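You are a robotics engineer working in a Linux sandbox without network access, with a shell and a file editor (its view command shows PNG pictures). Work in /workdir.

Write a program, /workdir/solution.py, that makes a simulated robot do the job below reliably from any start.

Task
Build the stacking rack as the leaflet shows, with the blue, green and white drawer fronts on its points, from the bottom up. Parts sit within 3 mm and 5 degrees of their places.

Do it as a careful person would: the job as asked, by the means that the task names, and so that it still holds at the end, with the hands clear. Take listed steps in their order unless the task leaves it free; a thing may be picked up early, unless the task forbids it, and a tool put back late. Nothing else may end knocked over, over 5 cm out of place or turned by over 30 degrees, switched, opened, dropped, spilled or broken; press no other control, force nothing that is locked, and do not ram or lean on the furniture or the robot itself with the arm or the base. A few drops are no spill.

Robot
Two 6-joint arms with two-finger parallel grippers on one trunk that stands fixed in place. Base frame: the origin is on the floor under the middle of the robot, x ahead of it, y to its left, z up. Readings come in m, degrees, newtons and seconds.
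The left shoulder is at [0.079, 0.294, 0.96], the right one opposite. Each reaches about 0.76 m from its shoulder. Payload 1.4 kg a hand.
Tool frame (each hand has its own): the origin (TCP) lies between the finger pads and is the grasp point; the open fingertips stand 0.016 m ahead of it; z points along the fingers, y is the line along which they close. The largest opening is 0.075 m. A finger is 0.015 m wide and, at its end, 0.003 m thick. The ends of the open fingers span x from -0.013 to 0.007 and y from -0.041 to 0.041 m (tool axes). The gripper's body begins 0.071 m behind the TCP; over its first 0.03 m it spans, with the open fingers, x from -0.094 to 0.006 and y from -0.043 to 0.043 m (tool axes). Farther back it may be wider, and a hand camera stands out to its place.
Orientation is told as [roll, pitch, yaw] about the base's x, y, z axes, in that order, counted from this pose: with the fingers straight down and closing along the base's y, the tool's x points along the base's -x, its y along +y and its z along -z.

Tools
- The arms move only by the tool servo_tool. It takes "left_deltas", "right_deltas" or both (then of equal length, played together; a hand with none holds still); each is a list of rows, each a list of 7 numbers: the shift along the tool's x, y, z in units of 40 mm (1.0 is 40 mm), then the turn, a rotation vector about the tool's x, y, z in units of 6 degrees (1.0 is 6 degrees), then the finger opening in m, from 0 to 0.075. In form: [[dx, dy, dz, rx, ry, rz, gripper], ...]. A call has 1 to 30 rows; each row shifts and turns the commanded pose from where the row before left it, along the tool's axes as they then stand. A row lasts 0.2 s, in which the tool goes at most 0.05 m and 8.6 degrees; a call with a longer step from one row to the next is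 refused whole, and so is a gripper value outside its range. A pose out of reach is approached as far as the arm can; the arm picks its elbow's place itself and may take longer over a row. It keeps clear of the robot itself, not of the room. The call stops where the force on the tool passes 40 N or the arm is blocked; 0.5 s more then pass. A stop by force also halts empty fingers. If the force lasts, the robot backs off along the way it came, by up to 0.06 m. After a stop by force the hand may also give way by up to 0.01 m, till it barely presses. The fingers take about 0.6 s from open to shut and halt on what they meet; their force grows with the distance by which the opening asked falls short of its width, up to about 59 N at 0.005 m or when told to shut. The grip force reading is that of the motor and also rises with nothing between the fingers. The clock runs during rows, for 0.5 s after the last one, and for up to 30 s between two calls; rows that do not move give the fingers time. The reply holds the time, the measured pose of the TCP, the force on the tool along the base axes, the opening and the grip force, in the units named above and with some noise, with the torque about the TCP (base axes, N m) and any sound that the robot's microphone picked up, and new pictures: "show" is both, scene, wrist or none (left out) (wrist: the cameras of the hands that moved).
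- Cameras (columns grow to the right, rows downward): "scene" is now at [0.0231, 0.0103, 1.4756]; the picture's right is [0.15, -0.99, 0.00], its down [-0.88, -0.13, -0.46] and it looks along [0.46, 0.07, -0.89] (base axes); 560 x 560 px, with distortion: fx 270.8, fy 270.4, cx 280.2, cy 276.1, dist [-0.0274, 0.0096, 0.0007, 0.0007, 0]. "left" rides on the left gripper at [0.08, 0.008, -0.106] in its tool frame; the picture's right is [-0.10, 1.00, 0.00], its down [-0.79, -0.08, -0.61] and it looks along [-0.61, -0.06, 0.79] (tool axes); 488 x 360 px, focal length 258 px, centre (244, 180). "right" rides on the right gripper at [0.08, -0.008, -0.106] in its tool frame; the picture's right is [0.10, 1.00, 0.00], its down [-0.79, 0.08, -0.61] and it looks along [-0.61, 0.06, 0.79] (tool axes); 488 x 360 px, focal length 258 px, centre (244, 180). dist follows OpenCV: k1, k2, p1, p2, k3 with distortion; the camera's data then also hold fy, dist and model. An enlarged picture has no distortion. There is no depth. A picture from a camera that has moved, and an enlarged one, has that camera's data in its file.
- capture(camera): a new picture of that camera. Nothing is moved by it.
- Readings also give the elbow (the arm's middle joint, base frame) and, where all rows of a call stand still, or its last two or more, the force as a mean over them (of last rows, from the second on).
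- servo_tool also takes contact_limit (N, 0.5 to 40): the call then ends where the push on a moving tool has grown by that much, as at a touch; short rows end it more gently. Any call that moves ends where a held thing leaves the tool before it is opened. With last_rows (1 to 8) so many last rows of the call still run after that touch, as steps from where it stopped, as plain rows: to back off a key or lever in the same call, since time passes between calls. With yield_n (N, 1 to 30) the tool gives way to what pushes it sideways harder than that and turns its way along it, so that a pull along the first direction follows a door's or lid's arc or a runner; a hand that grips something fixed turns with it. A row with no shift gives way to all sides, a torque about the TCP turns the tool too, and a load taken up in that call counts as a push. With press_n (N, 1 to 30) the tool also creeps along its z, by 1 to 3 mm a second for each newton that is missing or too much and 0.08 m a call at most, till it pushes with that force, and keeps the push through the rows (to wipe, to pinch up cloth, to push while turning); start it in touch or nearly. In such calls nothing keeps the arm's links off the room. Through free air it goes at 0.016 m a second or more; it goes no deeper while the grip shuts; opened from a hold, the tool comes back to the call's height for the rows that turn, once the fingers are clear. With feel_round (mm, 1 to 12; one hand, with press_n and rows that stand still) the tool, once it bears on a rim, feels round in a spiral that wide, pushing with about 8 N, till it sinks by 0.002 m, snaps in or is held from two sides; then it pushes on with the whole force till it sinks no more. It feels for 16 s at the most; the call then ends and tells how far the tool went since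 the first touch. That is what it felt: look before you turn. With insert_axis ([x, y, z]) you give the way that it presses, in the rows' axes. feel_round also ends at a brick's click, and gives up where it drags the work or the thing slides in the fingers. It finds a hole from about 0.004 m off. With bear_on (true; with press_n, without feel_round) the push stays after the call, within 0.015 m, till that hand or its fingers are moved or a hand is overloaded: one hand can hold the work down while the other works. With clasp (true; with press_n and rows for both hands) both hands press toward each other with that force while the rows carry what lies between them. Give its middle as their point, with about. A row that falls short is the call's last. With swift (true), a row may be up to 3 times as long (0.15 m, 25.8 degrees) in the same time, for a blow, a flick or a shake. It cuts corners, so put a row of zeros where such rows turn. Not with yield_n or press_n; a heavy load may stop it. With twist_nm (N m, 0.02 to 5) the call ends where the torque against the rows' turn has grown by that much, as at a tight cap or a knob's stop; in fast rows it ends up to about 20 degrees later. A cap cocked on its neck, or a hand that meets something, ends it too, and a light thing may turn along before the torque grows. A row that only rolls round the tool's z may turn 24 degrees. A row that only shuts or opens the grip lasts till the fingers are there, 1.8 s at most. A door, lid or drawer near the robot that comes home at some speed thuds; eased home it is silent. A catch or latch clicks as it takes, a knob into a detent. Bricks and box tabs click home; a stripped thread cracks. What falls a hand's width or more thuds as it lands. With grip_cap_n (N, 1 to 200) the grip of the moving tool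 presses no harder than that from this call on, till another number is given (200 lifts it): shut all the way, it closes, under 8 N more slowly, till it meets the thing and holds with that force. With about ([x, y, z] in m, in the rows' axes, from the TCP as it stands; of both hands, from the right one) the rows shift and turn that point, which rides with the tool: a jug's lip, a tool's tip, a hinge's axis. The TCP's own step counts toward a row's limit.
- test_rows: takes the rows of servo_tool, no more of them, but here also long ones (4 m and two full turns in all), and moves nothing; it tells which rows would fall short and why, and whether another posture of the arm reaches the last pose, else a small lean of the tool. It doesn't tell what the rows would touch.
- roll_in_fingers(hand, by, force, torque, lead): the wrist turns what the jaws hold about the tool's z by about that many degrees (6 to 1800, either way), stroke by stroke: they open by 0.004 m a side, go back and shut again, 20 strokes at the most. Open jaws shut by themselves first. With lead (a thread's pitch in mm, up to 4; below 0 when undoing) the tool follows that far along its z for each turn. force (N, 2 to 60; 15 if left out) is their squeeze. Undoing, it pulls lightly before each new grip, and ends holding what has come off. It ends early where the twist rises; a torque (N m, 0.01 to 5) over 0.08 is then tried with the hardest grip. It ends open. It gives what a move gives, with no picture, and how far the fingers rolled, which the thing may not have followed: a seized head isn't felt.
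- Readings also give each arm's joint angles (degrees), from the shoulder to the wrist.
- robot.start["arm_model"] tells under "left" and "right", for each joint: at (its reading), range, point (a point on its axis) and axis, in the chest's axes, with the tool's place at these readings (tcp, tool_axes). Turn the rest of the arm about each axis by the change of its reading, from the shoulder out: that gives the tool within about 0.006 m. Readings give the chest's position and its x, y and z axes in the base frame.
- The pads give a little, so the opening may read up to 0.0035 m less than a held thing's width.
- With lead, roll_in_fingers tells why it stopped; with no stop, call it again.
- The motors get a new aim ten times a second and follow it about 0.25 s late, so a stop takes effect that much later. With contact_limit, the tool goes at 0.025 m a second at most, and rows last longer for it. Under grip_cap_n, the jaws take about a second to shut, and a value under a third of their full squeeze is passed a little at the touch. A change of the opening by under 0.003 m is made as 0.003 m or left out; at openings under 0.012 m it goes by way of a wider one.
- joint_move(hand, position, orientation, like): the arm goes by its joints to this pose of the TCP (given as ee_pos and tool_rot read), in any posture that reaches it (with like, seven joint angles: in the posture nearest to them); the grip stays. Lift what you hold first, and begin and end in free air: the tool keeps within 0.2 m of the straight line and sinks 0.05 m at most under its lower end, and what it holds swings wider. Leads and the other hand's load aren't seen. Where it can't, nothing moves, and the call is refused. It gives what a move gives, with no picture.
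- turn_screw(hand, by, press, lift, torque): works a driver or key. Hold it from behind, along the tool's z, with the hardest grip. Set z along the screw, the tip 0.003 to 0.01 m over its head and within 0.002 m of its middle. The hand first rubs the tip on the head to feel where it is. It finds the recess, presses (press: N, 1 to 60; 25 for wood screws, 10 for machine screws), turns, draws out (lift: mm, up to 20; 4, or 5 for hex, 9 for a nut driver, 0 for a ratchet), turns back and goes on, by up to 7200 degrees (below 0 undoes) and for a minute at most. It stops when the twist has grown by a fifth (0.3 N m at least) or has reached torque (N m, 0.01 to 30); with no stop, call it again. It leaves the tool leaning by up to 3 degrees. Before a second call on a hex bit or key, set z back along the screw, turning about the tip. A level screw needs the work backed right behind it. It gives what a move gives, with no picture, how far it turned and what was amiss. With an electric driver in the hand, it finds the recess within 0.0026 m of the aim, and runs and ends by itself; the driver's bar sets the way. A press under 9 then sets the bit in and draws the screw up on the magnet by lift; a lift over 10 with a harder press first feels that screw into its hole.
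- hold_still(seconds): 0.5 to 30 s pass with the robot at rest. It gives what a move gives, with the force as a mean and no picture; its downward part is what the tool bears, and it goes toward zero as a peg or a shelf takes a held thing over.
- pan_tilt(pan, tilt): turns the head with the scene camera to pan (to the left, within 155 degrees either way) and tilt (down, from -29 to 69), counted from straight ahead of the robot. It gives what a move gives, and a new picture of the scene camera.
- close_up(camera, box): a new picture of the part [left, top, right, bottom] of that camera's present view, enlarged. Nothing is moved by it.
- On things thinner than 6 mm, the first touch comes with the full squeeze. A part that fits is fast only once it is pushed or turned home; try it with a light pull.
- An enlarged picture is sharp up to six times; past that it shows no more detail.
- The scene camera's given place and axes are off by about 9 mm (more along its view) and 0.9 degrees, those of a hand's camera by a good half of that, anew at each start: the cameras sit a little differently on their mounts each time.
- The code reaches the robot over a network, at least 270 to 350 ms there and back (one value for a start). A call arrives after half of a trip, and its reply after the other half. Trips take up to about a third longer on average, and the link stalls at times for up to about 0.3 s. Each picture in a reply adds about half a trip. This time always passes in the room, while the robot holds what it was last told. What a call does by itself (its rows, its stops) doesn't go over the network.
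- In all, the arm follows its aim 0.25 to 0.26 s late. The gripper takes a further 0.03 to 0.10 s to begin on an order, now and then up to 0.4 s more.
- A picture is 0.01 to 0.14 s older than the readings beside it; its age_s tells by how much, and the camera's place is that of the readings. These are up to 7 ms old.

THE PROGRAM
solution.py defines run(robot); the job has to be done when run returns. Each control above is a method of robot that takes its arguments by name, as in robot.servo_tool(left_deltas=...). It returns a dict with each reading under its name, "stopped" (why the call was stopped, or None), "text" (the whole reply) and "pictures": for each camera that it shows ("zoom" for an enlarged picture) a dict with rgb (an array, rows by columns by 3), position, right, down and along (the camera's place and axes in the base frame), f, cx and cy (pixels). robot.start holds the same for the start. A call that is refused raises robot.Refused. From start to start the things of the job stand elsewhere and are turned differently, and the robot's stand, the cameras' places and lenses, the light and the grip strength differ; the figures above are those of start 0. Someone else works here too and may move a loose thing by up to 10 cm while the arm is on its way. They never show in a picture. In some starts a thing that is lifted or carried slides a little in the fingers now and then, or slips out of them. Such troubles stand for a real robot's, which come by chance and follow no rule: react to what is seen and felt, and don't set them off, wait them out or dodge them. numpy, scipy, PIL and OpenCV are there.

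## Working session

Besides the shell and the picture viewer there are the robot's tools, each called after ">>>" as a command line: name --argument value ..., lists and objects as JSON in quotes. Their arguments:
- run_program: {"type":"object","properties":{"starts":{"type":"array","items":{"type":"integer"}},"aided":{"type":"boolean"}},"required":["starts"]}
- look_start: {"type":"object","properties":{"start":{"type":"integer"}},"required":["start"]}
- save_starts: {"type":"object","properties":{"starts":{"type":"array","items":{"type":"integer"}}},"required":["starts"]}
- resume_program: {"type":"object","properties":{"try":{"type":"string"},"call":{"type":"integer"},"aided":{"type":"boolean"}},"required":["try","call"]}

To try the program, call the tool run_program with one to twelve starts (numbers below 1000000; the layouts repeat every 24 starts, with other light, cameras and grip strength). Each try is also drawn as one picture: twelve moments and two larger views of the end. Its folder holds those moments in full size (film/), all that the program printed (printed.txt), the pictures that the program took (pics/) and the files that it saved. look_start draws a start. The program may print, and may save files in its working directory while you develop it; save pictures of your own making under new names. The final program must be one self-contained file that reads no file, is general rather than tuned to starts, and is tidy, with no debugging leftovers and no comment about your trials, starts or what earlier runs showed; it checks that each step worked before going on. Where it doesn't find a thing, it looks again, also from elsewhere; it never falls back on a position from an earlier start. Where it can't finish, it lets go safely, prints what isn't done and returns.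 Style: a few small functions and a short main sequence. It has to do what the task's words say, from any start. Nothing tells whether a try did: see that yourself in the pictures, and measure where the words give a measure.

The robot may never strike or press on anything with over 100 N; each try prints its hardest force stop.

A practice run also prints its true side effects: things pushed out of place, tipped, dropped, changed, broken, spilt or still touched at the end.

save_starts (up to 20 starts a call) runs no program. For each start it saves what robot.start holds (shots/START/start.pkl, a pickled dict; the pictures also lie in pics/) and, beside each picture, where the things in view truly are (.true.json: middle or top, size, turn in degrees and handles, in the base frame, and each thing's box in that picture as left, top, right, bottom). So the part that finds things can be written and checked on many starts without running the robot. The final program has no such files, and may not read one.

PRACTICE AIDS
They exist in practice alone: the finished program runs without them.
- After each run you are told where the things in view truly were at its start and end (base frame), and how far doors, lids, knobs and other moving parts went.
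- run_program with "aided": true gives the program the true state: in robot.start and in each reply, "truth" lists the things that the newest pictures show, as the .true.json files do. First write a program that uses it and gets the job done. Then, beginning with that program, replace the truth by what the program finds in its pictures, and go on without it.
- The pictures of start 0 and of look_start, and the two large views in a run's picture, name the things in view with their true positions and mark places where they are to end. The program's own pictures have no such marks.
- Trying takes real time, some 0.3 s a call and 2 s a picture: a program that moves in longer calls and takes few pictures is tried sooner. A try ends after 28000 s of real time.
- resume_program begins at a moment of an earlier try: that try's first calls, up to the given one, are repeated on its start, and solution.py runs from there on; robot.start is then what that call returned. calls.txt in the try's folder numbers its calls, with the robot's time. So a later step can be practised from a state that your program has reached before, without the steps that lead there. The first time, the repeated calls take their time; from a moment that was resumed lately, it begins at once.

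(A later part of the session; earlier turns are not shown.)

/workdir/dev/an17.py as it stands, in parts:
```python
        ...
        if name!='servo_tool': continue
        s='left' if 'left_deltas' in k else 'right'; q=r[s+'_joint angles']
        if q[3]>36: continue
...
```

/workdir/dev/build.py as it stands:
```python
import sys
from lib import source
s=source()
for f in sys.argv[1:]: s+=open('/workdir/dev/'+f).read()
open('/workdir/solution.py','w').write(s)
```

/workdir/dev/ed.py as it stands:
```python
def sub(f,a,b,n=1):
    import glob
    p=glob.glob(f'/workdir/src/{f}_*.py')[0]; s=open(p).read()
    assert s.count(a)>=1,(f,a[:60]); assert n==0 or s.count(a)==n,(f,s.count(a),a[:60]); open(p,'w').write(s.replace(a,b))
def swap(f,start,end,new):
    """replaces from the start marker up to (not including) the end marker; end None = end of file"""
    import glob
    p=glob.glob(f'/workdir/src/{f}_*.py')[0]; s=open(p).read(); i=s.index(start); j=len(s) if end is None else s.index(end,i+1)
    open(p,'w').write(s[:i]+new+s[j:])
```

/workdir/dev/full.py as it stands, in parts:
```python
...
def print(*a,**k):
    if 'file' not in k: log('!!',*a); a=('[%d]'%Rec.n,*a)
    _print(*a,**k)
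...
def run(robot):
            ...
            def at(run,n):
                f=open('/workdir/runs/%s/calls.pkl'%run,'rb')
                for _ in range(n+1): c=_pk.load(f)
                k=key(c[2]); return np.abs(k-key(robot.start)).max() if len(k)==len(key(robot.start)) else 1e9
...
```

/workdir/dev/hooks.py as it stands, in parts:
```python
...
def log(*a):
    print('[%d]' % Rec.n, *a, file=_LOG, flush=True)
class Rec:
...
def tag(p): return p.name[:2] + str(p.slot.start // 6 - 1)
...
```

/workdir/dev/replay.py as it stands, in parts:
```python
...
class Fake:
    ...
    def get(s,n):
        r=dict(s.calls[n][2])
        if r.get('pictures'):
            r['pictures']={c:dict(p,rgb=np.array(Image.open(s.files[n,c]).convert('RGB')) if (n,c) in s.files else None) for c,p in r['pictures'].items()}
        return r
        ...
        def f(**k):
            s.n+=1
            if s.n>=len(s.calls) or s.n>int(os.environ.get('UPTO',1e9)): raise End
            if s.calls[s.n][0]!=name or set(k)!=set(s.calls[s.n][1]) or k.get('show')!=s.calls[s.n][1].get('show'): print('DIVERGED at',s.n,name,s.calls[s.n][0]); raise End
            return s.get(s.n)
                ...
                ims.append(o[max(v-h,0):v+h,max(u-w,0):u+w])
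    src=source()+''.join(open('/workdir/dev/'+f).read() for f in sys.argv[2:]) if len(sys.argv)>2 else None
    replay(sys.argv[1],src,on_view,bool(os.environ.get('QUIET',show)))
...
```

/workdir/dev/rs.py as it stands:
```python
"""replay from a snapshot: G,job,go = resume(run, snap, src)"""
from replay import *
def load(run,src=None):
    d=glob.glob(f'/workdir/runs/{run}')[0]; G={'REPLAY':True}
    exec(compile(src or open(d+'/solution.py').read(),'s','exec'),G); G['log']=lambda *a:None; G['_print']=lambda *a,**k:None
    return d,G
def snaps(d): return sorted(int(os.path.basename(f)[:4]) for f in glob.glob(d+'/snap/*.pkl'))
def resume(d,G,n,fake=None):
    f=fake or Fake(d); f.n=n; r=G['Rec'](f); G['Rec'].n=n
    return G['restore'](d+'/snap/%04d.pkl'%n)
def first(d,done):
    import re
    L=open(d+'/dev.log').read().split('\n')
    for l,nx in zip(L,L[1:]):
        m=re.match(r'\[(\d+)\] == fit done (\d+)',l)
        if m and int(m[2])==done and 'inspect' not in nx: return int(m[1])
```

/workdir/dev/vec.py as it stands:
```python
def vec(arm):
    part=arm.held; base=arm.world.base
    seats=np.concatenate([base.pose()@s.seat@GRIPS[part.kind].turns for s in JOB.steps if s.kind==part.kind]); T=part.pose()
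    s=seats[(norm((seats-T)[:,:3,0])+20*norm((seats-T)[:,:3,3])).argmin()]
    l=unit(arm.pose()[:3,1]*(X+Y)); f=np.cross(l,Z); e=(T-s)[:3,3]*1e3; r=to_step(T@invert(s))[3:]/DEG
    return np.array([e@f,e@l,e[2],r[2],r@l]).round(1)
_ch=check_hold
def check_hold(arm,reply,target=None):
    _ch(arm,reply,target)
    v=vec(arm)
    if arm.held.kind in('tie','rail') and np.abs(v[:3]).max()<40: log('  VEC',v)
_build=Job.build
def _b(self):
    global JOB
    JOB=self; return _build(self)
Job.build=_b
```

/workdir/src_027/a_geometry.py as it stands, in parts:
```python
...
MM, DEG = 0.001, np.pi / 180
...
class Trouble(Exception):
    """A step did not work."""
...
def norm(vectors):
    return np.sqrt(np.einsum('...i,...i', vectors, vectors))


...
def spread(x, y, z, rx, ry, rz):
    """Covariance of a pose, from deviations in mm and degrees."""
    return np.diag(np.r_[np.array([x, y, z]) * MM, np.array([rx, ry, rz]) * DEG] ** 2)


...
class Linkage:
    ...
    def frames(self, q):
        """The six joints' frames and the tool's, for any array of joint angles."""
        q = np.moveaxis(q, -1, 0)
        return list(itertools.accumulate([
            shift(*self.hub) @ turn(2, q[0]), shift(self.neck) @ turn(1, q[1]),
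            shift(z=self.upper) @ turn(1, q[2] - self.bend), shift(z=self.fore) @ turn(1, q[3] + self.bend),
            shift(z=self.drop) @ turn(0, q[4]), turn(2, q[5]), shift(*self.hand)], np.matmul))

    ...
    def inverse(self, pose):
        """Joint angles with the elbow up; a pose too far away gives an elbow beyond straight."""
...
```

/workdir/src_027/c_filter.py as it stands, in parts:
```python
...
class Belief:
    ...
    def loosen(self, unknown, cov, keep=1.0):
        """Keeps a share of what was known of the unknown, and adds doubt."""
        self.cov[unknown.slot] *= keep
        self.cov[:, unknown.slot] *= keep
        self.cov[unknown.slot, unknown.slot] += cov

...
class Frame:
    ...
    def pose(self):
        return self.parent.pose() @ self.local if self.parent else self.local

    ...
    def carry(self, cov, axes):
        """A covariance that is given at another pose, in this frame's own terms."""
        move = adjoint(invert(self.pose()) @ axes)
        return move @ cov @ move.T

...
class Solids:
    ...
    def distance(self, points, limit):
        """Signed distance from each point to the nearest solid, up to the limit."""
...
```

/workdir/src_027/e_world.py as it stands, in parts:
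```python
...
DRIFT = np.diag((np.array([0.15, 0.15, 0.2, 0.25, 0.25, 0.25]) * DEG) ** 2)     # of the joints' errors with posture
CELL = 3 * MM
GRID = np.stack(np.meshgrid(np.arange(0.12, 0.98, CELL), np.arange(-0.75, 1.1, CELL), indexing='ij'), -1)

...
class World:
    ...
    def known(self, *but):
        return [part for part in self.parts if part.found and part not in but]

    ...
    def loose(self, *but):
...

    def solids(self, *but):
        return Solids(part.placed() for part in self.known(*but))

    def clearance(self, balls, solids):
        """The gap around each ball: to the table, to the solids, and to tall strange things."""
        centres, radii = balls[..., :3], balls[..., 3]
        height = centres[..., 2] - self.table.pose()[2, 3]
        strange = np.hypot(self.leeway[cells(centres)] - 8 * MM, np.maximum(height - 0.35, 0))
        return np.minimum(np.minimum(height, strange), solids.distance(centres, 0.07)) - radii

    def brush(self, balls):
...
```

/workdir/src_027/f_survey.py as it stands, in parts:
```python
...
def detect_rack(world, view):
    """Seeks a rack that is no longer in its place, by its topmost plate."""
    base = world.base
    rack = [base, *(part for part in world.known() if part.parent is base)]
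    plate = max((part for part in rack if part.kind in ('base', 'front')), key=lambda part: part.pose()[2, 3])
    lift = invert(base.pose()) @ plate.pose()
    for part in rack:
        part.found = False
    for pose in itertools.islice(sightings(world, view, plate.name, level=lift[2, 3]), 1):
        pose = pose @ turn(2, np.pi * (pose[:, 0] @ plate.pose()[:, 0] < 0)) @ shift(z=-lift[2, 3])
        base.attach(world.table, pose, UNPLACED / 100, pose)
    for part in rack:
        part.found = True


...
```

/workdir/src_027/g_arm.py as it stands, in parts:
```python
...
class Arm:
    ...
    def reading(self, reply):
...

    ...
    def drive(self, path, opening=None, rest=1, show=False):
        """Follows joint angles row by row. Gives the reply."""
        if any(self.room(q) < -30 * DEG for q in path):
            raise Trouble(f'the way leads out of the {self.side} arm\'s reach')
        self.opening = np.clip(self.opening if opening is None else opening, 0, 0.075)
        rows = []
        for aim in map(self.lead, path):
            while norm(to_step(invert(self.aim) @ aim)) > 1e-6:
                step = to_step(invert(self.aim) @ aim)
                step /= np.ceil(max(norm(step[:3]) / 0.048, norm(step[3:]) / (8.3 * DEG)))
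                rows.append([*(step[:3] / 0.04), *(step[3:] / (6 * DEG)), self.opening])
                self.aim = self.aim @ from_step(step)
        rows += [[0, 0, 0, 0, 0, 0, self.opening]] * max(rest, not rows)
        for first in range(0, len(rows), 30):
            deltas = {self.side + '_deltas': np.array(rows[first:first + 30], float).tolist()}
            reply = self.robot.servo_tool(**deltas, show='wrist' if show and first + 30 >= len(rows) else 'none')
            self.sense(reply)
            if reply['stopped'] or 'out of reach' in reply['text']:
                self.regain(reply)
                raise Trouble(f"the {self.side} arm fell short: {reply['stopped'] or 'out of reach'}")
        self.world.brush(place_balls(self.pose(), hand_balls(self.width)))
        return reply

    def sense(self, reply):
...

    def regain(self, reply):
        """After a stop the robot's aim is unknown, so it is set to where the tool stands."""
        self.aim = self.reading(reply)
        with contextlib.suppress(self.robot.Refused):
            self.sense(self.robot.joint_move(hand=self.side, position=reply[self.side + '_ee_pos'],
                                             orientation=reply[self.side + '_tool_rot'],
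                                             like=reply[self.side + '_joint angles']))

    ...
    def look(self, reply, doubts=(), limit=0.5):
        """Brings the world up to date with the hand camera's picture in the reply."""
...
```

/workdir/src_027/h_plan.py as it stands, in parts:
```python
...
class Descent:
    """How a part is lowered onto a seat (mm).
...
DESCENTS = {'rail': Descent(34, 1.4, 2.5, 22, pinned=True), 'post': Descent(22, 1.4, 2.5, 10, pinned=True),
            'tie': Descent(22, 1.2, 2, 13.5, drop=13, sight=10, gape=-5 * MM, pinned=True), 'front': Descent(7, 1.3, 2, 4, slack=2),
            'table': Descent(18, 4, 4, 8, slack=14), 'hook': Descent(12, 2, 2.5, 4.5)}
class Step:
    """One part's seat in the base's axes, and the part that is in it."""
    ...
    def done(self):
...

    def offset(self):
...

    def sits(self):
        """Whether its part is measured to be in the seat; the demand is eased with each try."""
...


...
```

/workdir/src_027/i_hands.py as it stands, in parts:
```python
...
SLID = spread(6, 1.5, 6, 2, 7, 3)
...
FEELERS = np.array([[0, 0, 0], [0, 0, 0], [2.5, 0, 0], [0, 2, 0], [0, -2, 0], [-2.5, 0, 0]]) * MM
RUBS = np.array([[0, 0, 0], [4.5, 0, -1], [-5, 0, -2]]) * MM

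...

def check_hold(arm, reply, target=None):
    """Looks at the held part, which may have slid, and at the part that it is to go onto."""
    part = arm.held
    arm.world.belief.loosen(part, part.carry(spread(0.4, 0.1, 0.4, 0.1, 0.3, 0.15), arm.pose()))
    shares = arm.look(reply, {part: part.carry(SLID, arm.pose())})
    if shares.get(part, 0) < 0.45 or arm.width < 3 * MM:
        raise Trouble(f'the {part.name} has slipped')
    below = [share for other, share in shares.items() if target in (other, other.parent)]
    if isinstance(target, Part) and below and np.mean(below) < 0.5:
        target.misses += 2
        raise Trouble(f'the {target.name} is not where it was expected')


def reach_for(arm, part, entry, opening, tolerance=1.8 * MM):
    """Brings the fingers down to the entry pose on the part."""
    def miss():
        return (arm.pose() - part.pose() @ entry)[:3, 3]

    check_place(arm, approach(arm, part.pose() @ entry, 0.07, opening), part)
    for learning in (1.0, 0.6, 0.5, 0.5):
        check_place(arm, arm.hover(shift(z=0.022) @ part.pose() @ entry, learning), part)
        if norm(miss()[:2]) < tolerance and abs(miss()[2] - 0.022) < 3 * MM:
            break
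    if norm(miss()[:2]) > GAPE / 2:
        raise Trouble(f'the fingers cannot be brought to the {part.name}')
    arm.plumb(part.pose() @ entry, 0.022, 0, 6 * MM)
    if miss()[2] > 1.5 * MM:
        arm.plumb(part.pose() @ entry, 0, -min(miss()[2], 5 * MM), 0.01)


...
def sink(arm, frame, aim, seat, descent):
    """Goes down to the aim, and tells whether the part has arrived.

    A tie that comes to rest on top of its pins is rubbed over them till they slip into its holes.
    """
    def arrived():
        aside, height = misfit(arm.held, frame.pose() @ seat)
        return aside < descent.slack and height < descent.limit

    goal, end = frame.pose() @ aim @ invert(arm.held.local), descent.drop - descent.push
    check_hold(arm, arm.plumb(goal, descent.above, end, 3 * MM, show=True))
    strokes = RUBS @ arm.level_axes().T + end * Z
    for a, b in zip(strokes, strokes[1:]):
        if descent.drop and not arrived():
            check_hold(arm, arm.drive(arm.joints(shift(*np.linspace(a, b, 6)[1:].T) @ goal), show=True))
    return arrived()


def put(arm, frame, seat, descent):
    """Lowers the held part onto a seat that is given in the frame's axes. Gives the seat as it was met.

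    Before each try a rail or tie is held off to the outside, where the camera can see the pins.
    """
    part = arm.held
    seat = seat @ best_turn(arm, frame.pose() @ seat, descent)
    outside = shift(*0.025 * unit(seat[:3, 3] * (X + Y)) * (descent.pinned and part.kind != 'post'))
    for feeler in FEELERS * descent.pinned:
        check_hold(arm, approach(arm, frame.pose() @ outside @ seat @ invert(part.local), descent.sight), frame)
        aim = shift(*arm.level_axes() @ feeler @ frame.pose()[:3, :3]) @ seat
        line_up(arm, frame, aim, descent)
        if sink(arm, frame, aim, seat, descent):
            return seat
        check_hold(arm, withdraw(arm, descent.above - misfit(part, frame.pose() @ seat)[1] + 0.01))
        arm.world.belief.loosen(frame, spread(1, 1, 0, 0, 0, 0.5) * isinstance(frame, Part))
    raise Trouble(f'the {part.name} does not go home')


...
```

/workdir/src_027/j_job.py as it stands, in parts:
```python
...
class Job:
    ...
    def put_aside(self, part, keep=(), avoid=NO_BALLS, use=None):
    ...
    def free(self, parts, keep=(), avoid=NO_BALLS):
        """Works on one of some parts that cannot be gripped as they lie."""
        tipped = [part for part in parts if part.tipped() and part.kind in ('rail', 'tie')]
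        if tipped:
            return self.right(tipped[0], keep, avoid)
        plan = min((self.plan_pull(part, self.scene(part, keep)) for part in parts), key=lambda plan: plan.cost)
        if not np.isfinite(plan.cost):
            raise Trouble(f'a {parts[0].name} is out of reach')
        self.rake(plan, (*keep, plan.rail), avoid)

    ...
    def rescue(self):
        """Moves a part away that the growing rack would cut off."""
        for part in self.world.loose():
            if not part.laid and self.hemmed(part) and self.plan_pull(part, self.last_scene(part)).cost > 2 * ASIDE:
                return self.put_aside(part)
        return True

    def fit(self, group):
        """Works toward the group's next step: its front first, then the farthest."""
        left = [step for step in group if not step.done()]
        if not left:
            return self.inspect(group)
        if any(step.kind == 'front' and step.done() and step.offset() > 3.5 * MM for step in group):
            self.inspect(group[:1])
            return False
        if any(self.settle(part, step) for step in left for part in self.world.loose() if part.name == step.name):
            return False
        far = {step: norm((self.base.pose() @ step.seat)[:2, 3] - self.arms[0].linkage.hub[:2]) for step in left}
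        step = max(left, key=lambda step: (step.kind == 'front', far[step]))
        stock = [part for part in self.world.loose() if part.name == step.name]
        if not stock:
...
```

```bash
cd /workdir/dev; grep -n "class Linkage" -A 62 ../src/a_geometry.py; cat > /tmp/q.py <<'E'
import sys; sys.path.insert(0,'/workdir/dev')
from rs import *
d,G=load('027_start171'); j=G['restore'](d+'/snap/0464.pkl')
out=[]
for d in sorted(glob.glob('/workdir/runs/0[12][0-9]_*')):
    if not os.path.exists(d+'/calls.pkl'): continue
    try: f=Fake(d)
    except Exception: continue
    for n,(name,k,r) in enumerate(f.calls):
        if 'out of reach' in r.get('text',''):
            t=[l for l in r['text'].split('\n') if 'reach' in l][0]
            s='left' if 'left_deltas' in k else 'right'
            print(d[-12:],n,s,r[s+'_ee_pos'],r[s+'_joint angles'],t[t.index('('):][:70])
E
python3 /tmp/q.py | tail -30
```

```text
96:class Linkage:
97-    """An arm's ideal geometry: base turn, three pitch joints, side tilt and roll."""
98-
99-    def __init__(self, model, chest):
100-        hub, shoulder, _, elbow, wrist, side, _ = np.array(model['point']) + chest
101-        axes, at = np.array(model['axis']), np.array(model['at']) * DEG
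102-        self.hub = np.r_[hub[:2], shoulder[2]]
103-        self.neck = norm(shoulder - self.hub)
104-        self.upper, self.fore = norm(elbow - shoulder), norm(wrist - elbow)
105-        self.bend = at[3] - np.arccos(unit(elbow - shoulder) @ unit(wrist - elbow))
106-        centre = side - axes[5] * (axes[5] @ (side - wrist))
107-        self.drop = norm(centre - wrist)
108-        self.hand = np.array(model['tool_axes']) @ (np.array(model['tcp']) + chest - centre)
109-        ranges = np.array(model['range'])[[0, 1, 3, 4, 5, 6]] * DEG
110-        ranges[0], ranges[2, 0], ranges[4] = (-2.0, 2.0), self.bend, ranges[4] - np.pi / 2
111-        self.low, self.high = ranges.T
112-
113-    def frames(self, q):
114-        """The six joints' frames and the tool's, for any array of joint angles."""
115-        q = np.moveaxis(q, -1, 0)
116-        return list(itertools.accumulate([
117-            shift(*self.hub) @ turn(2, q[0]), shift(self.neck) @ turn(1, q[1]),
118-            shift(z=self.upper) @ turn(1, q[2] - self.bend), shift(z=self.fore) @ turn(1, q[3] + self.bend),
119-            shift(z=self.drop) @ turn(0, q[4]), turn(2, q[5]), shift(*self.hand)], np.matmul))
120-
121-    def forward(self, q):
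122-        return self.frames(q)[-1]
123-
124-    def screws(self, q):
125-        """The motion of the tool that each joint causes, one column a joint."""
126-        return np.array([adjoint(f)[:, 3 + a] for f, a in zip(self.frames(q), (2, 1, 1, 1, 0, 2))]).T
127-
128-    def inverse(self, pose):
129-        """Joint angles with the elbow up; a pose too far away gives an elbow beyond straight."""
130-        rot = pose[..., :3, :3]
131-        x, y, z = np.moveaxis(pose[..., :3, 3] - rot @ self.hand - self.hub, -1, 0)
132-        heading = np.arctan2(y, x)
133-        c, s = np.cos(heading), np.sin(heading)
134-        across = c[..., None] * rot[..., 1, :] - s[..., None] * rot[..., 0, :]
135-        pitch = np.arctan2(c * rot[..., 0, 2] + s * rot[..., 1, 2], rot[..., 2, 2]) % (2 * np.pi)
136-        out, up = np.hypot(x, y) - self.neck - self.drop * np.sin(pitch), z - self.drop * np.cos(pitch)
137-        stretch = (out ** 2 + up ** 2 - self.upper ** 2 - self.fore ** 2) / (2 * self.upper * self.fore)
138-        elbow = np.arccos(np.clip(stretch, -1, 1)) - np.arccosh(np.clip(stretch, 1, 3))
139-        lean = np.arctan2(out, up) - np.arctan2(self.fore * np.sin(elbow), self.upper + self.fore * np.cos(elbow))
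140-        return np.stack([heading, lean, elbow + self.bend, pitch - lean - elbow - self.bend,
141-                         np.arcsin(np.clip(-across[..., 2], -1, 1)), np.arctan2(across[..., 0], across[..., 1])], -1)
019_start120 500 left [0.5875, 0.1516, 1.0339] [16.9, 55.2, 0.0, 13.5, 80.2, 106.2, 55.7] (row 1: the arm can't take that pose from this posture; short by 0.043
019_start120 504 left [0.5963, 0.1491, 1.0275] [17.2, 55.4, 0.0, 15.3, 77.3, 107.1, 55.8] (row 1: the arm can't take that pose from this posture; short by 0.04 
019_start120 506 left [0.5956, 0.149, 1.0115] [17.2, 57.8, 0.0, 13.8, 78.6, 107.1, 55.8] (row 1: the arm can't take that pose from this posture; short by 0.041
019_start120 508 left [0.5974, 0.1482, 1.0408] [17.3, 53.8, 0.0, 16.1, 76.2, 107.4, 56.1] (row 1: the arm can't take that pose from this posture; short by 0.045
019_start120 510 left [0.5976, 0.1453, 1.0227] [17.6, 56.3, 0.0, 14.8, 77.2, 107.5, 56.3] (row 1: the arm can't take that pose from this posture; short by 0.045
019_start120 512 left [0.597, 0.1427, 1.017] [17.9, 56.4, 0.0, 15.8, 76.8, 107.7, 56.5] (row 1: the arm can't take that pose from this posture; short by 0.045
019_start120 514 left [0.6002, 0.1405, 1.0126] [18.0, 57.9, 0.0, 14.0, 77.0, 107.7, 56.6] (row 1: the arm can't take that pose from this posture; short by 0.045
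019_start120 516 left [0.6004, 0.1399, 1.0048] [18.2, 58.9, 0.0, 13.6, 77.3, 108.1, 56.9] (row 1: the arm can't take that pose from this posture; short by 0.045
019_start120 520 left [0.607, 0.1284, 1.0028] [18.9, 58.2, 0.0, 16.3, 73.8, 107.7, 58.0] (row 1: the arm can't take that pose from this posture; short by 0.036
019_start120 522 left [0.6052, 0.1292, 0.9978] [18.9, 58.9, 0.0, 15.7, 74.6, 107.7, 58.0] (row 1: the arm can't take that pose from this posture; short by 0.042
019_start120 524 left [0.607, 0.126, 1.0067] [19.2, 57.2, 0.0, 17.6, 72.9, 108.1, 58.5] (row 1: the arm can't take that pose from this posture; short by 0.049
019_start120 526 left [0.607, 0.1256, 0.9991] [19.3, 57.7, 0.0, 18.2, 72.6, 108.1, 58.5] (row 1: the arm can't take that pose from this posture; short by 0.045
019_start120 528 left [0.6091, 0.1249, 0.9807] [19.3, 61.4, 0.0, 14.6, 74.3, 108.1, 58.6] (row 1: the arm can't take that pose from this posture; short by 0.045
019_start120 530 left [0.6094, 0.1236, 0.9911] [19.4, 60.9, 0.0, 13.6, 74.5, 108.4, 59.0] (row 1: the arm can't take that pose from this posture; short by 0.045
019_start120 532 left [0.6105, 0.1231, 0.9861] [19.5, 60.6, 0.0, 15.3, 73.4, 108.4, 59.0] (row 1: the arm can't take that pose from this posture; short by 0.045
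019_start120 536 left [0.6142, 0.12, 0.9669] [19.6, 62.4, 0.0, 16.1, 72.1, 108.6, 59.9] (row 1: the arm can't take that pose from this posture; short by 0.041
019_start120 537 left [0.6233, 0.1204, 0.9594] [19.3, 64.5, 0.0, 14.1, 70.9, 108.5, 59.6] (row 1: the arm can't take that pose from this posture; short by 0.021
019_start120 538 left [0.6195, 0.1211, 0.9454] [19.4, 66.2, 0.0, 13.3, 72.4, 108.6, 59.6] (row 1: the arm can't take that pose from this posture; short by 0.042
019_start120 540 left [0.6233, 0.1196, 0.9559] [19.4, 65.1, 0.0, 13.6, 71.1, 108.6, 59.6] (row 1: the arm can't take that pose from this posture; short by 0.047
019_start120 542 left [0.6265, 0.1173, 0.975] [19.6, 62.7, 0.0, 15.0, 69.4, 108.9, 60.0] (row 1: the arm can't take that pose from this posture; short by 0.043
019_start120 544 left [0.6231, 0.1188, 0.9686] [19.6, 60.9, 0.0, 19.7, 67.8, 108.9, 60.0] (row 1: the arm can't take that pose from this posture; short by 0.048
019_start120 546 left [0.6209, 0.1184, 0.9483] [19.7, 63.0, 0.0, 19.3, 68.7, 108.9, 60.1] (row 1: the arm can't take that pose from this posture; short by 0.043
019_start120 548 left [0.6215, 0.1175, 0.9509] [19.7, 62.6, 0.0, 19.8, 68.1, 108.9, 60.2] (row 1: the arm can't take that pose from this posture; short by 0.048
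019_start120 552 left [0.6222, 0.1115, 0.9184] [20.1, 66.3, 0.0, 19.1, 67.6, 108.7, 61.1] (row 1: the arm can't take that pose from this posture; short by 0.042
019_start120 554 left [0.6479, 0.1008, 0.8858] [20.3, 72.9, 0.0, 14.9, 61.7, 108.7, 61.2] (row 1: the arm is stretched; short by 0.044 m and 3.0 degrees)
019_start120 556 left [0.6471, 0.1, 0.8792] [20.4, 72.9, 0.0, 16.2, 60.8, 108.7, 61.4] (row 1: the arm is stretched; short by 0.048 m and 3.0 degrees)
019_start120 558 left [0.6384, 0.1019, 0.8656] [20.5, 70.4, 0.0, 23.6, 58.5, 108.7, 61.4] (row 1: the arm can't take that pose from this posture; short by 0.048
019_start120 560 left [0.627, 0.1059, 0.8284] [20.4, 73.8, 0.0, 23.6, 59.9, 108.6, 61.4] (row 1: the arm is stretched; short by 0.042 m and 2.0 degrees)
027_start171 474 left [0.1978, 0.2944, 0.8296] [-22.8, -13.0, 0.0, 154.6, 51.0, 56.2, -111.9] (row 4: the arm would meet the robot's body; short by 0.007 m and 0.0 
027_start171 478 left [0.1691, 0.2659, 0.8885] [-7.5, -34.5, 0.0, 149.7, 69.0, 59.0, -94.8] (row 2: the arm would meet the robot's body; short by 0.015 m and 2.0 
```

```bash
cd /workdir/dev; cat > /tmp/q.py <<'E'
import sys; sys.path.insert(0,'/workdir/dev')
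from rs import *
np.set_printoptions(precision=3,suppress=True,linewidth=200)
d,G=load('027_start171'); j=G['restore'](d+'/snap/0464.pkl'); arm=j.arms[0]; L=arm.linkage
print('hub',L.hub,L.neck,L.upper,L.fore,L.drop,L.hand,np.degrees(L.low),np.degrees(L.high))
f=Fake(d)
def desc(r):
    T=arm.reading(r); q=L.inverse(T); b=G['place_balls'](T,G['hand_balls'](0.03)); F=L.frames(q)
    dist=np.linalg.norm(b[:,:3]-L.hub,axis=1)-b[:,3]; i=dist.argmin()
    return dist[i],b[i],np.degrees(q),F[3][:3,3],F[4][:3,3],(b[:,0]-b[:,3]).min()
for n in (473,474,477,478): print(n,*desc(f.calls[n][2]))
rows=[]
for d in sorted(glob.glob('/workdir/runs/02[17]_*')):
    f=Fake(d)
    for n,(name,k,r) in enumerate(f.calls):
        if 'left_deltas' in k: rows.append((*desc(r),d[-3:],n))
rows.sort(key=lambda r:r[0])
for r in rows[:14]: print(*r)
E
python3 /tmp/q.py
```

```text
hub [0.06 0.3  0.96] 0.020014494747557322 0.2640001704544904 0.2522610354375007 0.07402114653946633 [ 0.04 -0.    0.17] [-114.59  -88.     13.75  -88.    -88.   -118.  ] [114.59 118.   175.    88.    88.   118.  ]
473 0.1953974762091701 [0.26 0.31 0.91 0.01] [ 22.15  15.13 134.86  42.13  33.63 111.06] [0.3  0.4  1.03] [0.29 0.39 0.96] 0.24431407051404547
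474 0.09684964100525728 [0.17 0.28 0.93 0.01] [ 22.83 -13.01 154.62  50.93  33.81 111.92] [0.21 0.36 1.06] [0.19 0.36 0.99] 0.1474879352449338
477 0.08865079756606216 [0.16 0.31 0.95 0.01] [ 23.64 -19.52 148.38  64.39  33.78 112.81] [0.21 0.36 1.1 ] [0.19 0.36 1.03] 0.14610036687682434
478 0.0620579658433177 [0.14 0.3  0.96 0.01] [  7.51 -34.59 149.8   68.94  31.01  94.72] [0.18 0.32 1.13] [0.17 0.31 1.05] 0.12212892753190897
0.0620579658433177 [0.14 0.3  0.96 0.01] [  7.51 -34.59 149.8   68.94  31.01  94.72] [0.18 0.32 1.13] [0.17 0.31 1.05] 0.12212892753190897 171 478
0.06245705392653442 [0.14 0.3  0.96 0.01] [  7.59 -34.44 149.77  68.87  31.    94.81] [0.18 0.32 1.13] [0.17 0.31 1.05] 0.12252892753190898 171 480
0.06867624579792889 [0.14 0.28 0.98 0.01] [  8.33 -35.25 141.19  79.3   31.11  95.65] [0.18 0.32 1.17] [0.17 0.32 1.09] 0.12191638143725163 171 481
0.08865079756606216 [0.16 0.31 0.95 0.01] [ 23.64 -19.52 148.38  64.39  33.78 112.81] [0.21 0.36 1.1 ] [0.19 0.36 1.03] 0.14610036687682434 171 477
0.09674452752184365 [0.17 0.28 0.93 0.01] [ 22.92 -12.97 154.62  50.94  33.79 112.03] [0.21 0.36 1.06] [0.19 0.36 0.99] 0.14738793524493377 171 476
0.09684964100525728 [0.17 0.28 0.93 0.01] [ 22.83 -13.01 154.62  50.93  33.81 111.92] [0.21 0.36 1.06] [0.19 0.36 0.99] 0.1474879352449338 171 474
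0.1360646614754606 [0.2  0.24 0.97 0.01] [-20.77  -5.6  131.84  31.78   1.52  -4.43] [0.27 0.22 1.13] [0.3  0.21 1.06] 0.18023382872292892 176 29
0.1360878002340387 [0.2  0.24 0.97 0.01] [-20.83  -5.59 131.83  31.78   1.54  -4.39] [0.27 0.22 1.13] [0.3  0.21 1.06] 0.18019265152510672 176 30
0.13716413765129065 [0.2  0.24 0.98 0.01] [-22.49  -3.98 128.66  37.13   0.89   0.58] [0.28 0.21 1.13] [0.3  0.2  1.06] 0.18142396766910457 178 29
0.13721991798815875 [0.2  0.24 0.98 0.01] [-22.51  -3.98 128.63  37.15   0.88   0.56] [0.28 0.21 1.13] [0.3  0.2  1.06] 0.18142396766910457 178 30
0.13811270839423012 [0.21 0.26 0.97 0.01] [-16.53  -5.74 131.73  31.3    0.69  -0.49] [0.28 0.24 1.13] [0.31 0.23 1.06] 0.18886078193442474 150 29
0.13813109011302843 [0.21 0.26 0.97 0.01] [-16.4   -5.73 131.75  31.28   0.71  -0.46] [0.28 0.24 1.13] [0.31 0.23 1.06] 0.18901033691802593 150 30
0.1394038334923297 [0.2  0.24 0.98 0.01] [-21.3   -2.66 128.61  36.26   0.49   1.52] [0.28 0.21 1.13] [0.31 0.2  1.06] 0.18630201560491522 154 29
0.13947828260616263 [0.2  0.24 0.98 0.01] [-21.28  -2.64 128.59  36.26   0.6    1.54] [0.29 0.21 1.13] [0.31 0.2  1.06] 0.1863809969544865 154 30
```

```bash
cd /workdir/dev; cat > /tmp/q.py <<'E'
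import sys; sys.path.insert(0,'/workdir/dev')
from rs import *
import re
for d in sorted(glob.glob('/workdir/runs/0[012][0-9]_*')):
    if not os.path.exists(d+'/calls.pkl') or not os.path.exists(d+'/dev.log'): continue
    try: f=Fake(d)
    except Exception: continue
    L=open(d+'/dev.log').read()
    for n,(name,k,r) in enumerate(f.calls):
        s='left' if 'left_deltas' in k else 'right'
        if 'left the tool' in (r.get('stopped') or ''):
            cl=[m for m in re.finditer(r'\[(\d+)\] >> clasp \w+ (\w+).*? at \[(.*?)\]',L) if int(m[1])<=n]
            if not cl: continue
            m=cl[-1]; g=next(i for i in range(n,0,-1) if f.calls[i][2].get(s+'_grip_width',0)>r[s+'_grip_width'] and f.calls[i-1][2].get(s+'_grip_width',0)>f.calls[i][2].get(s+'_grip_width',1)+.004)
            p0=np.array(f.calls[g][2][s+'_ee_pos']); p=np.array(r[s+'_ee_pos'])
            print(d[-12:],n,m[2],'calls',n-g,'dt %.1f'%(r['time']-f.calls[g][2]['time']),'moved %.0f'%(1e3*np.linalg.norm((p-p0)[:2])),'up %.0f'%(1e3*(p-p0)[2]))
E
python3 /tmp/q.py
```

```text
017_start101 87 ra11 calls 1 dt 2.4 moved 3 up 36
019_start121 117 po12 calls 2 dt 5.0 moved 9 up 137
019_start124 305 ra9 calls 3 dt 9.6 moved 275 up 19
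019_start128 355 po17 calls 5 dt 18.3 moved 152 up 45
019_start128 458 po17 calls 2 dt 4.7 moved 67 up 130
019_start131 66 bl1 calls 2 dt 5.6 moved 89 up 130
019_start131 157 po14 calls 1 dt 2.8 moved 0 up 35
019_start131 362 ra6 calls 2 dt 5.3 moved 33 up 133
021_start144 988 ti4 calls 1 dt 2.5 moved 2 up 33
021_start144 1250 ti4 calls 1 dt 2.4 moved 3 up 35
021_start149 427 ti4 calls 1 dt 2.6 moved 1 up 40
021_start149 786 ti4 calls 3 dt 5.8 moved 4 up 125
021_start150 607 ti5 calls 1 dt 2.3 moved 3 up 35
021_start150 726 ti5 calls 3 dt 5.6 moved 11 up 127
021_start150 946 ti5 calls 1 dt 3.0 moved 1 up 34
021_start152 300 ra7 calls 3 dt 6.1 moved 47 up 132
021_start153 419 ti5 calls 1 dt 2.0 moved 2 up 22
021_start154 435 ti5 calls 3 dt 7.1 moved 166 up 170
021_start155 207 ra7 calls 2 dt 3.8 moved 3 up 32
027_start168 36 ti4 calls 1 dt 2.4 moved 3 up 36
027_start169 37 ti4 calls 2 dt 3.2 moved 2 up 37
```

```bash
cd /workdir/dev; for s in 121:100:200 124:295:380 128:345:560 131:55:200; do IFS=: read a b c <<<"$s"; echo "== $a"; awk -F'[][]' -v a=$b -v b=$c '$2>=a && $2<=b' /workdir/runs/019_start$a/dev.log | grep -E "clasp|!!|MISS|put|topple" | sed 's/  */ /g; s/cost.*pitch/p/; s/grip.*//; s/ t=.*//; s/Trouble: the//' | cut -c1-70 | tr '\n' ' ' | fold -w 240; echo; tail -2 /workdir/runs/019_start$a/printed.txt; done
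```

```text
== 121
[110] >> clasp left po12 p 18 at [ 0.3 -0.16 0.74]  [116] >> put po12 [0.51 0.14 0.77] [118] !!  left arm was stopped: stopped in row 4 (left hand): the held [128] >> clasp left po13 p 34 at [ 0.26 -0.22 0.74]  [134] >> put po13 [0.51 0.14 
0.77] [142] >> clasp right po16 p 18 at [ 0.47 -0.21 0.74]  [148] >> put po16 [0.4 0.08 0.77] [155] >> clasp left po14 p 26 at [ 0.39 -0.18 0.74]  [163] >> put po14 [0.43 0.29 0.77] [169] >> clasp right po15 p 34 at [ 0.56 -0.19 0.74]  [174
] >> put po15 [0.32 0.23 0.77] [188] >> clasp left bl1 p 18 at [0.42 0.18 0.78]  [193] >> put bl1 [0.42 0.19 0.78] 
[267] Giving up: the work makes no headway.
[267] Not fitted: rail, rail, green front, post, post, post, post, rail, rail, white front, tie, tie.
== 124
[297] >> clasp right ra9 p 48 at [ 0.68 -0.09 0.74]  [303] >> put ra9 [0.43 0.01 0.74] [306] !!  right arm was stopped: stopped in row 6 (right hand): the he [316] >> clasp left ra9 p 26 at [0.43 0.01 0.74]  [323] >> put ra9 [0.43 0.19 0.91
] [336] >> clasp left wh3 p 34 at [0.35 0.63 0.74]  [342] >> put wh3 [0.51 0.23 0.93] [356] >> clasp left ti4 p 26 at [0.52 0.45 0.74]  [363] >> put ti4 [0.54 0.17 0.92] [370] !!  tie does not sit right. [378] !! Trouble: a tie is out of re
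ach. 
[432] Giving up: the work makes no headway.
[432] Not fitted: tie, tie.
== 128
[346] >> clasp left po17 p 42 at [0.45 0.51 0.74]  [351] >> put po17 [0.63 0.19 0.84] [352] !!  base is not where it was expected. [354] >> put po17 [0.36 0.62 0.74] [356] !!  left arm was stopped: stopped in row 25 (left hand): the hel [36
5] >> clasp left po18 p 54 at [ 0.54 -0.18 0.74]  [372] >> put po18 [0.63 0.19 0.84] [373] !!  base is not where it was expected. [375] >> put po18 [ 0.38 -0.05 0.74] [388] >> clasp left po18 p 34 at [ 0.39 -0.06 0.74]  [394] >> put po18 [0
.63 0.19 0.84] [402] >> clasp right po19 p 48 at [ 0.55 -0.34 0.74]  [408] >> put po19 [0.52 0.12 0.84] [416] >> clasp left po12 p 54 at [ 0.38 -0.31 0.74]  [423] >> put po12 [0.54 0.33 0.84] [424] !!  base is not where it was expected. [42
6] >> put po12 [ 0.37 -0.06 0.74] [439] >> clasp left po12 p 18 at [ 0.37 -0.06 0.74]  [445] >> put po12 [0.54 0.33 0.84] [451] >> clasp left po17 p 48 at [0.34 0.62 0.75]  [457] >> put po17 [0.43 0.27 0.84] [459] !!  left arm was stopped: 
stopped in row 5 (left hand): the held [468] MISSING po17 [474] !! Not fitted: post, rail, rail, white front, tie, tie. [474] !! CRASH tion_base_impl.py", line 4866, in _quantile 
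IndexError: index -1 is out of bounds for axis 0 with size 0

== 131
[59] >> clasp left bl1 p 18 at [0.42 0.54 0.74]  [65] >> put bl1 [0.49 0.19 0.78] [67] !!  left arm was stopped: stopped in row 6 (left hand): the held  [76] >> clasp left bl1 p 0 at [0.42 0.53 0.74]  [81] >> put bl1 [0.49 0.2 0.78] [94] >>
 clasp left bl1 p 18 at [0.49 0.19 0.78]  [100] >> put bl1 [0.49 0.19 0.78] [113] >> clasp left po19 p 26 at [ 0.38 -0.08 0.74]  [121] >> put po19 [0.59 0.15 0.77] [126] >> clasp left po16 p 18 at [ 0.27 -0.12 0.74]  [132] >> put po16 [0.48
 0.09 0.77] [137] >> clasp left po15 p 18 at [ 0.27 -0.18 0.74]  [143] >> put po15 [0.5 0.3 0.77] [151] >> clasp left po14 p 26 at [ 0.44 -0.1 0.74]  [158] !!  left arm was stopped: stopped in row 9 (left hand): the held [168] >> clasp righ
t po13 p 42 at [ 0.54 -0.19 0.74]  [174] >> put po13 [0.39 0.23 0.77] [188] >> clasp left ra11 p 26 at [ 0.32 -0.06 0.74]  [194] >> put ra11 [0.53 0.12 0.83] 
IndexError: index -1 is out of bounds for axis 0 with size 0
```

```bash
cd /workdir/dev; cat > /tmp/e2.py <<'E'
exec(open('ed.py').read())
sub('e',"CELL = 3 * MM\n","SHOULDERS = np.array([[0.06, -0.3, 0.96], [0.06, 0.3, 0.96]])\nCELL = 3 * MM\n")
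sub('e','''    def solids(self, *but):
''','''    def plate(self):
        """The rack's topmost plate: the base, or a front on it."""
        fronts = [part for part in self.known() if part.kind == 'front' and part.parent is self.base]
        return max(fronts, key=lambda part: part.pose()[2, 3], default=self.base)

    def solids(self, *but):
''')
sub('e','''to the table, to the solids, and to tall strange things."""''','''to the table, the solids, tall strange things and the robot's own body."""''')
sub('e','''        return np.minimum(np.minimum(height, strange), solids.distance(centres, 0.07)) - radii
''','''        body = norm(centres - np.clip(centres, *SHOULDERS)) - 0.105
        return np.min([height, strange, body, solids.distance(centres, 0.07)], 0) - radii
''')
sub('f','''    base = world.base
    rack = [base, *(part for part in world.known() if part.parent is base)]
    plate = max((part for part in rack if part.kind in ('base', 'front')), key=lambda part: part.pose()[2, 3])
''','''    base, plate = world.base, world.plate()
    rack = [base, *(part for part in world.known() if part.parent is base)]
''')
swap('i','def check_hold(','def reach_for(','''def check_hold(arm, reply, target=None):
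    """Looks at the held part, which may have slid, and at what it is to go onto. The table takes it unseen."""
    part, world = arm.held, arm.world
    world.belief.loosen(part, part.carry(spread(0.4, 0.1, 0.4, 0.1, 0.3, 0.15), arm.pose()))
    shares = arm.look(reply, {part: part.carry(SLID, arm.pose())})
    if arm.width < 3 * MM or (shares.get(part, 1) < 0.45 and target is not world.table):
        raise Trouble(f'the {part.name} has slipped')
    below = [share for other, share in shares.items() if target in (other, other.parent)]
    if isinstance(target, Part) and below and np.mean(below) < 0.5:
        target.misses += 2
        raise Trouble(f'the {target.name} is not where it was expected')
    if target is world.base and shares.get(world.plate(), 1) < 0.45:
        raise Trouble(f'the {world.plate().name} has been shifted')


''')
sub('i',"end, 3 * MM, show=True))","end, 3 * MM, show=True), frame)")
sub('i',"@ goal), show=True))\n    return arrived()","@ goal), show=True), frame)\n    return arrived()")
sub('i',"RUBS = np.array([[0, 0, 0], [4.5, 0, -1], [-5, 0, -2]]) * MM","RUBS = np.array([[0, 0, 0], [4.5, 0, -1.5], [-5, 0, -3], [2, 0, -3]]) * MM")
sub('i',"+ 0.01))\n        arm.world.belief","+ 0.01), frame)\n        arm.world.belief")
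sub('h',"Descent(22, 1.2, 2, 13.5, drop=13,","Descent(22, 1.2, 2, 11.7, slack=6, drop=13,")
sub('j',"step.done() and step.offset() > 3.5 * MM for step in group","step.done() and not step.sits() for step in group")
E
python3 /tmp/e2.py; grep -n "def fit" -A 36 ../src/j_job.py | head -20
```

```text
316:    def fit(self, group):
317-        """Works toward the group's next step: its front first, then the farthest."""
318-        left = [step for step in group if not step.done()]
319-        if not left:
320-            return self.inspect(group)
321-        if any(step.kind == 'front' and step.done() and not step.sits() for step in group):
322-            self.inspect(group[:1])
323-            return False
324-        if any(self.settle(part, step) for step in left for part in self.world.loose() if part.name == step.name):
325-            return False
326-        far = {step: norm((self.base.pose() @ step.seat)[:2, 3] - self.arms[0].linkage.hub[:2]) for step in left}
327-        step = max(left, key=lambda step: (step.kind == 'front', far[step]))
328-        stock = [part for part in self.world.loose() if part.name == step.name]
329-        if not stock:
330-            self.seek()
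331-            raise Trouble(f'a {step.name} was not to be seen')
332-        grips, options = GRIPS[step.kind], []
333-        for part in stock:
334-            scene = self.scene(part)
335-            picks, seats = self.picks(part, scene), self.seat_costs(step, scene)
```

```bash
cd /workdir/dev; cat > /tmp/e3.py <<'E'
exec(open('ed.py').read())
sub('j','''        tipped = [part for part in parts if part.tipped() and part.kind in ('rail', 'tie')]
''','''        plate, group = self.world.plate(), next(group for group in self.groups if not all(map(Step.done, group)))
        if plate.step in group and any(part.parent is self.base for part in parts):
            plate.step = None
            return
        tipped = [part for part in parts if part.tipped() and part.kind in ('rail', 'tie')]
''')
sub('j','''that cannot be gripped as they lie."""''','''that cannot be gripped as they lie. On the rack, the front may have to give way."""''')
sub('j','''        stock = [part for part in self.world.loose() if part.name == step.name]
''','''        for part in self.world.loose():
            if part.parent is self.base and part.name != step.name:
                return self.put_aside(part)
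        stock = [part for part in self.world.loose() if part.name == step.name]
''')
E
python3 /tmp/e3.py; cat > drop.py <<'E'
# ---- development only: lets go of carried parts at random moments, to try the recovery
_R=None; _COUNT=[None]; DROP_P=dict(post=0.4,rail=0.25,tie=0.35,front=0.25)
_take=take
def take(hold,part):
    global _R
    if _R is None: _R=np.random.default_rng(int(abs(Rec.me.start['left_ee_pos'][0]*1e4+Rec.me.start['right_ee_pos'][1]*1e5+Rec.me.start['pictures']['scene']['position'][0]*1e6)))
    _COUNT[0]=int(_R.integers(4,50)) if _R.random()<DROP_P[part.kind] else None
    _take(hold,part)
_ga=Rec.__getattr__
def _getattr(s,name):
    f=_ga(s,name)
    if name!='servo_tool': return f
    def g(**k):
        arm=next((a for a in globals()['JOB'].arms if a.held and a.side+'_deltas' in k),None) if 'JOB' in globals() else None
        if not arm or _COUNT[0] is None: return f(**k)
        key=arm.side+'_deltas'; rows=np.array(k[key])
        if rows[0,6]>0: _COUNT[0]=None; return f(**k)
        if _COUNT[0]>=len(rows): _COUNT[0]-=len(rows); return f(**k)
        i=_COUNT[0]; _COUNT[0]=None; rows=np.r_[rows[:i+3],np.zeros((2,7))]; rows[i:,6]=0.036
        r=f(**{key:rows.tolist(),'show':'none'}); arm.sense(r); P=arm.held.pose()[:3,3]
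        log('!! DROP',tag(arm.held),P.round(2),'from rack %.2f'%norm((P-arm.world.base.pose()[:3,3])[:2]))
        return dict(r,stopped='test drop')
    return g
Rec.__getattr__=_getattr
E
python3 build.py hooks.py full.py vec.py drop.py; rm -rf ../src_028; cp -r ../src ../src_028; cat sim.py | head -30
```

```text
from off import *
import re
import traceback
def one(G,job,name,pic=True):
    G['EVENTS'].clear(); G['NCALL'][0]=0; ims=[]; t=time.process_time(); G['print']=lambda *a:G['EVENTS'].append('!!'+str(a[0]))
    class R: Refused=KeyError
    job.robot=R; rep=job.repeat
    def repeat(move,*a):
        try: rep(move,*a)
        finally:
            if pic and (move.__name__=='move_base' or move.__name__=='rescue' and sum(s.done() for s in job.steps)==2): ims.append(draw(G,job.world,[] if job.site is None else [(job.base,job.site)]))
    job.repeat=repeat; ok='OK'
    try: job.build()
    except G['Trouble'] as e: ok='FAIL'
    print(name,ok,'%.0fs'%(time.process_time()-t),sum(s.done() for s in job.steps),'relays',G['EVENTS'].count('>table'),' '.join(e for e in G['EVENTS'] if not re.match(r'.:(po|bl|gr|wh|ra)..?\(0\..\)',e))[:600],flush=True)
    ims.append(draw(G,job.world)); return ims
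if __name__=='__main__':
    G=env('fake.py','dbgroute.py'); ims=[]
    for i in map(int,sys.argv[1:]): pickle.dump(one(G,layout(G,i),i),open(f'/tmp/sim{i}.pkl','wb'))
```

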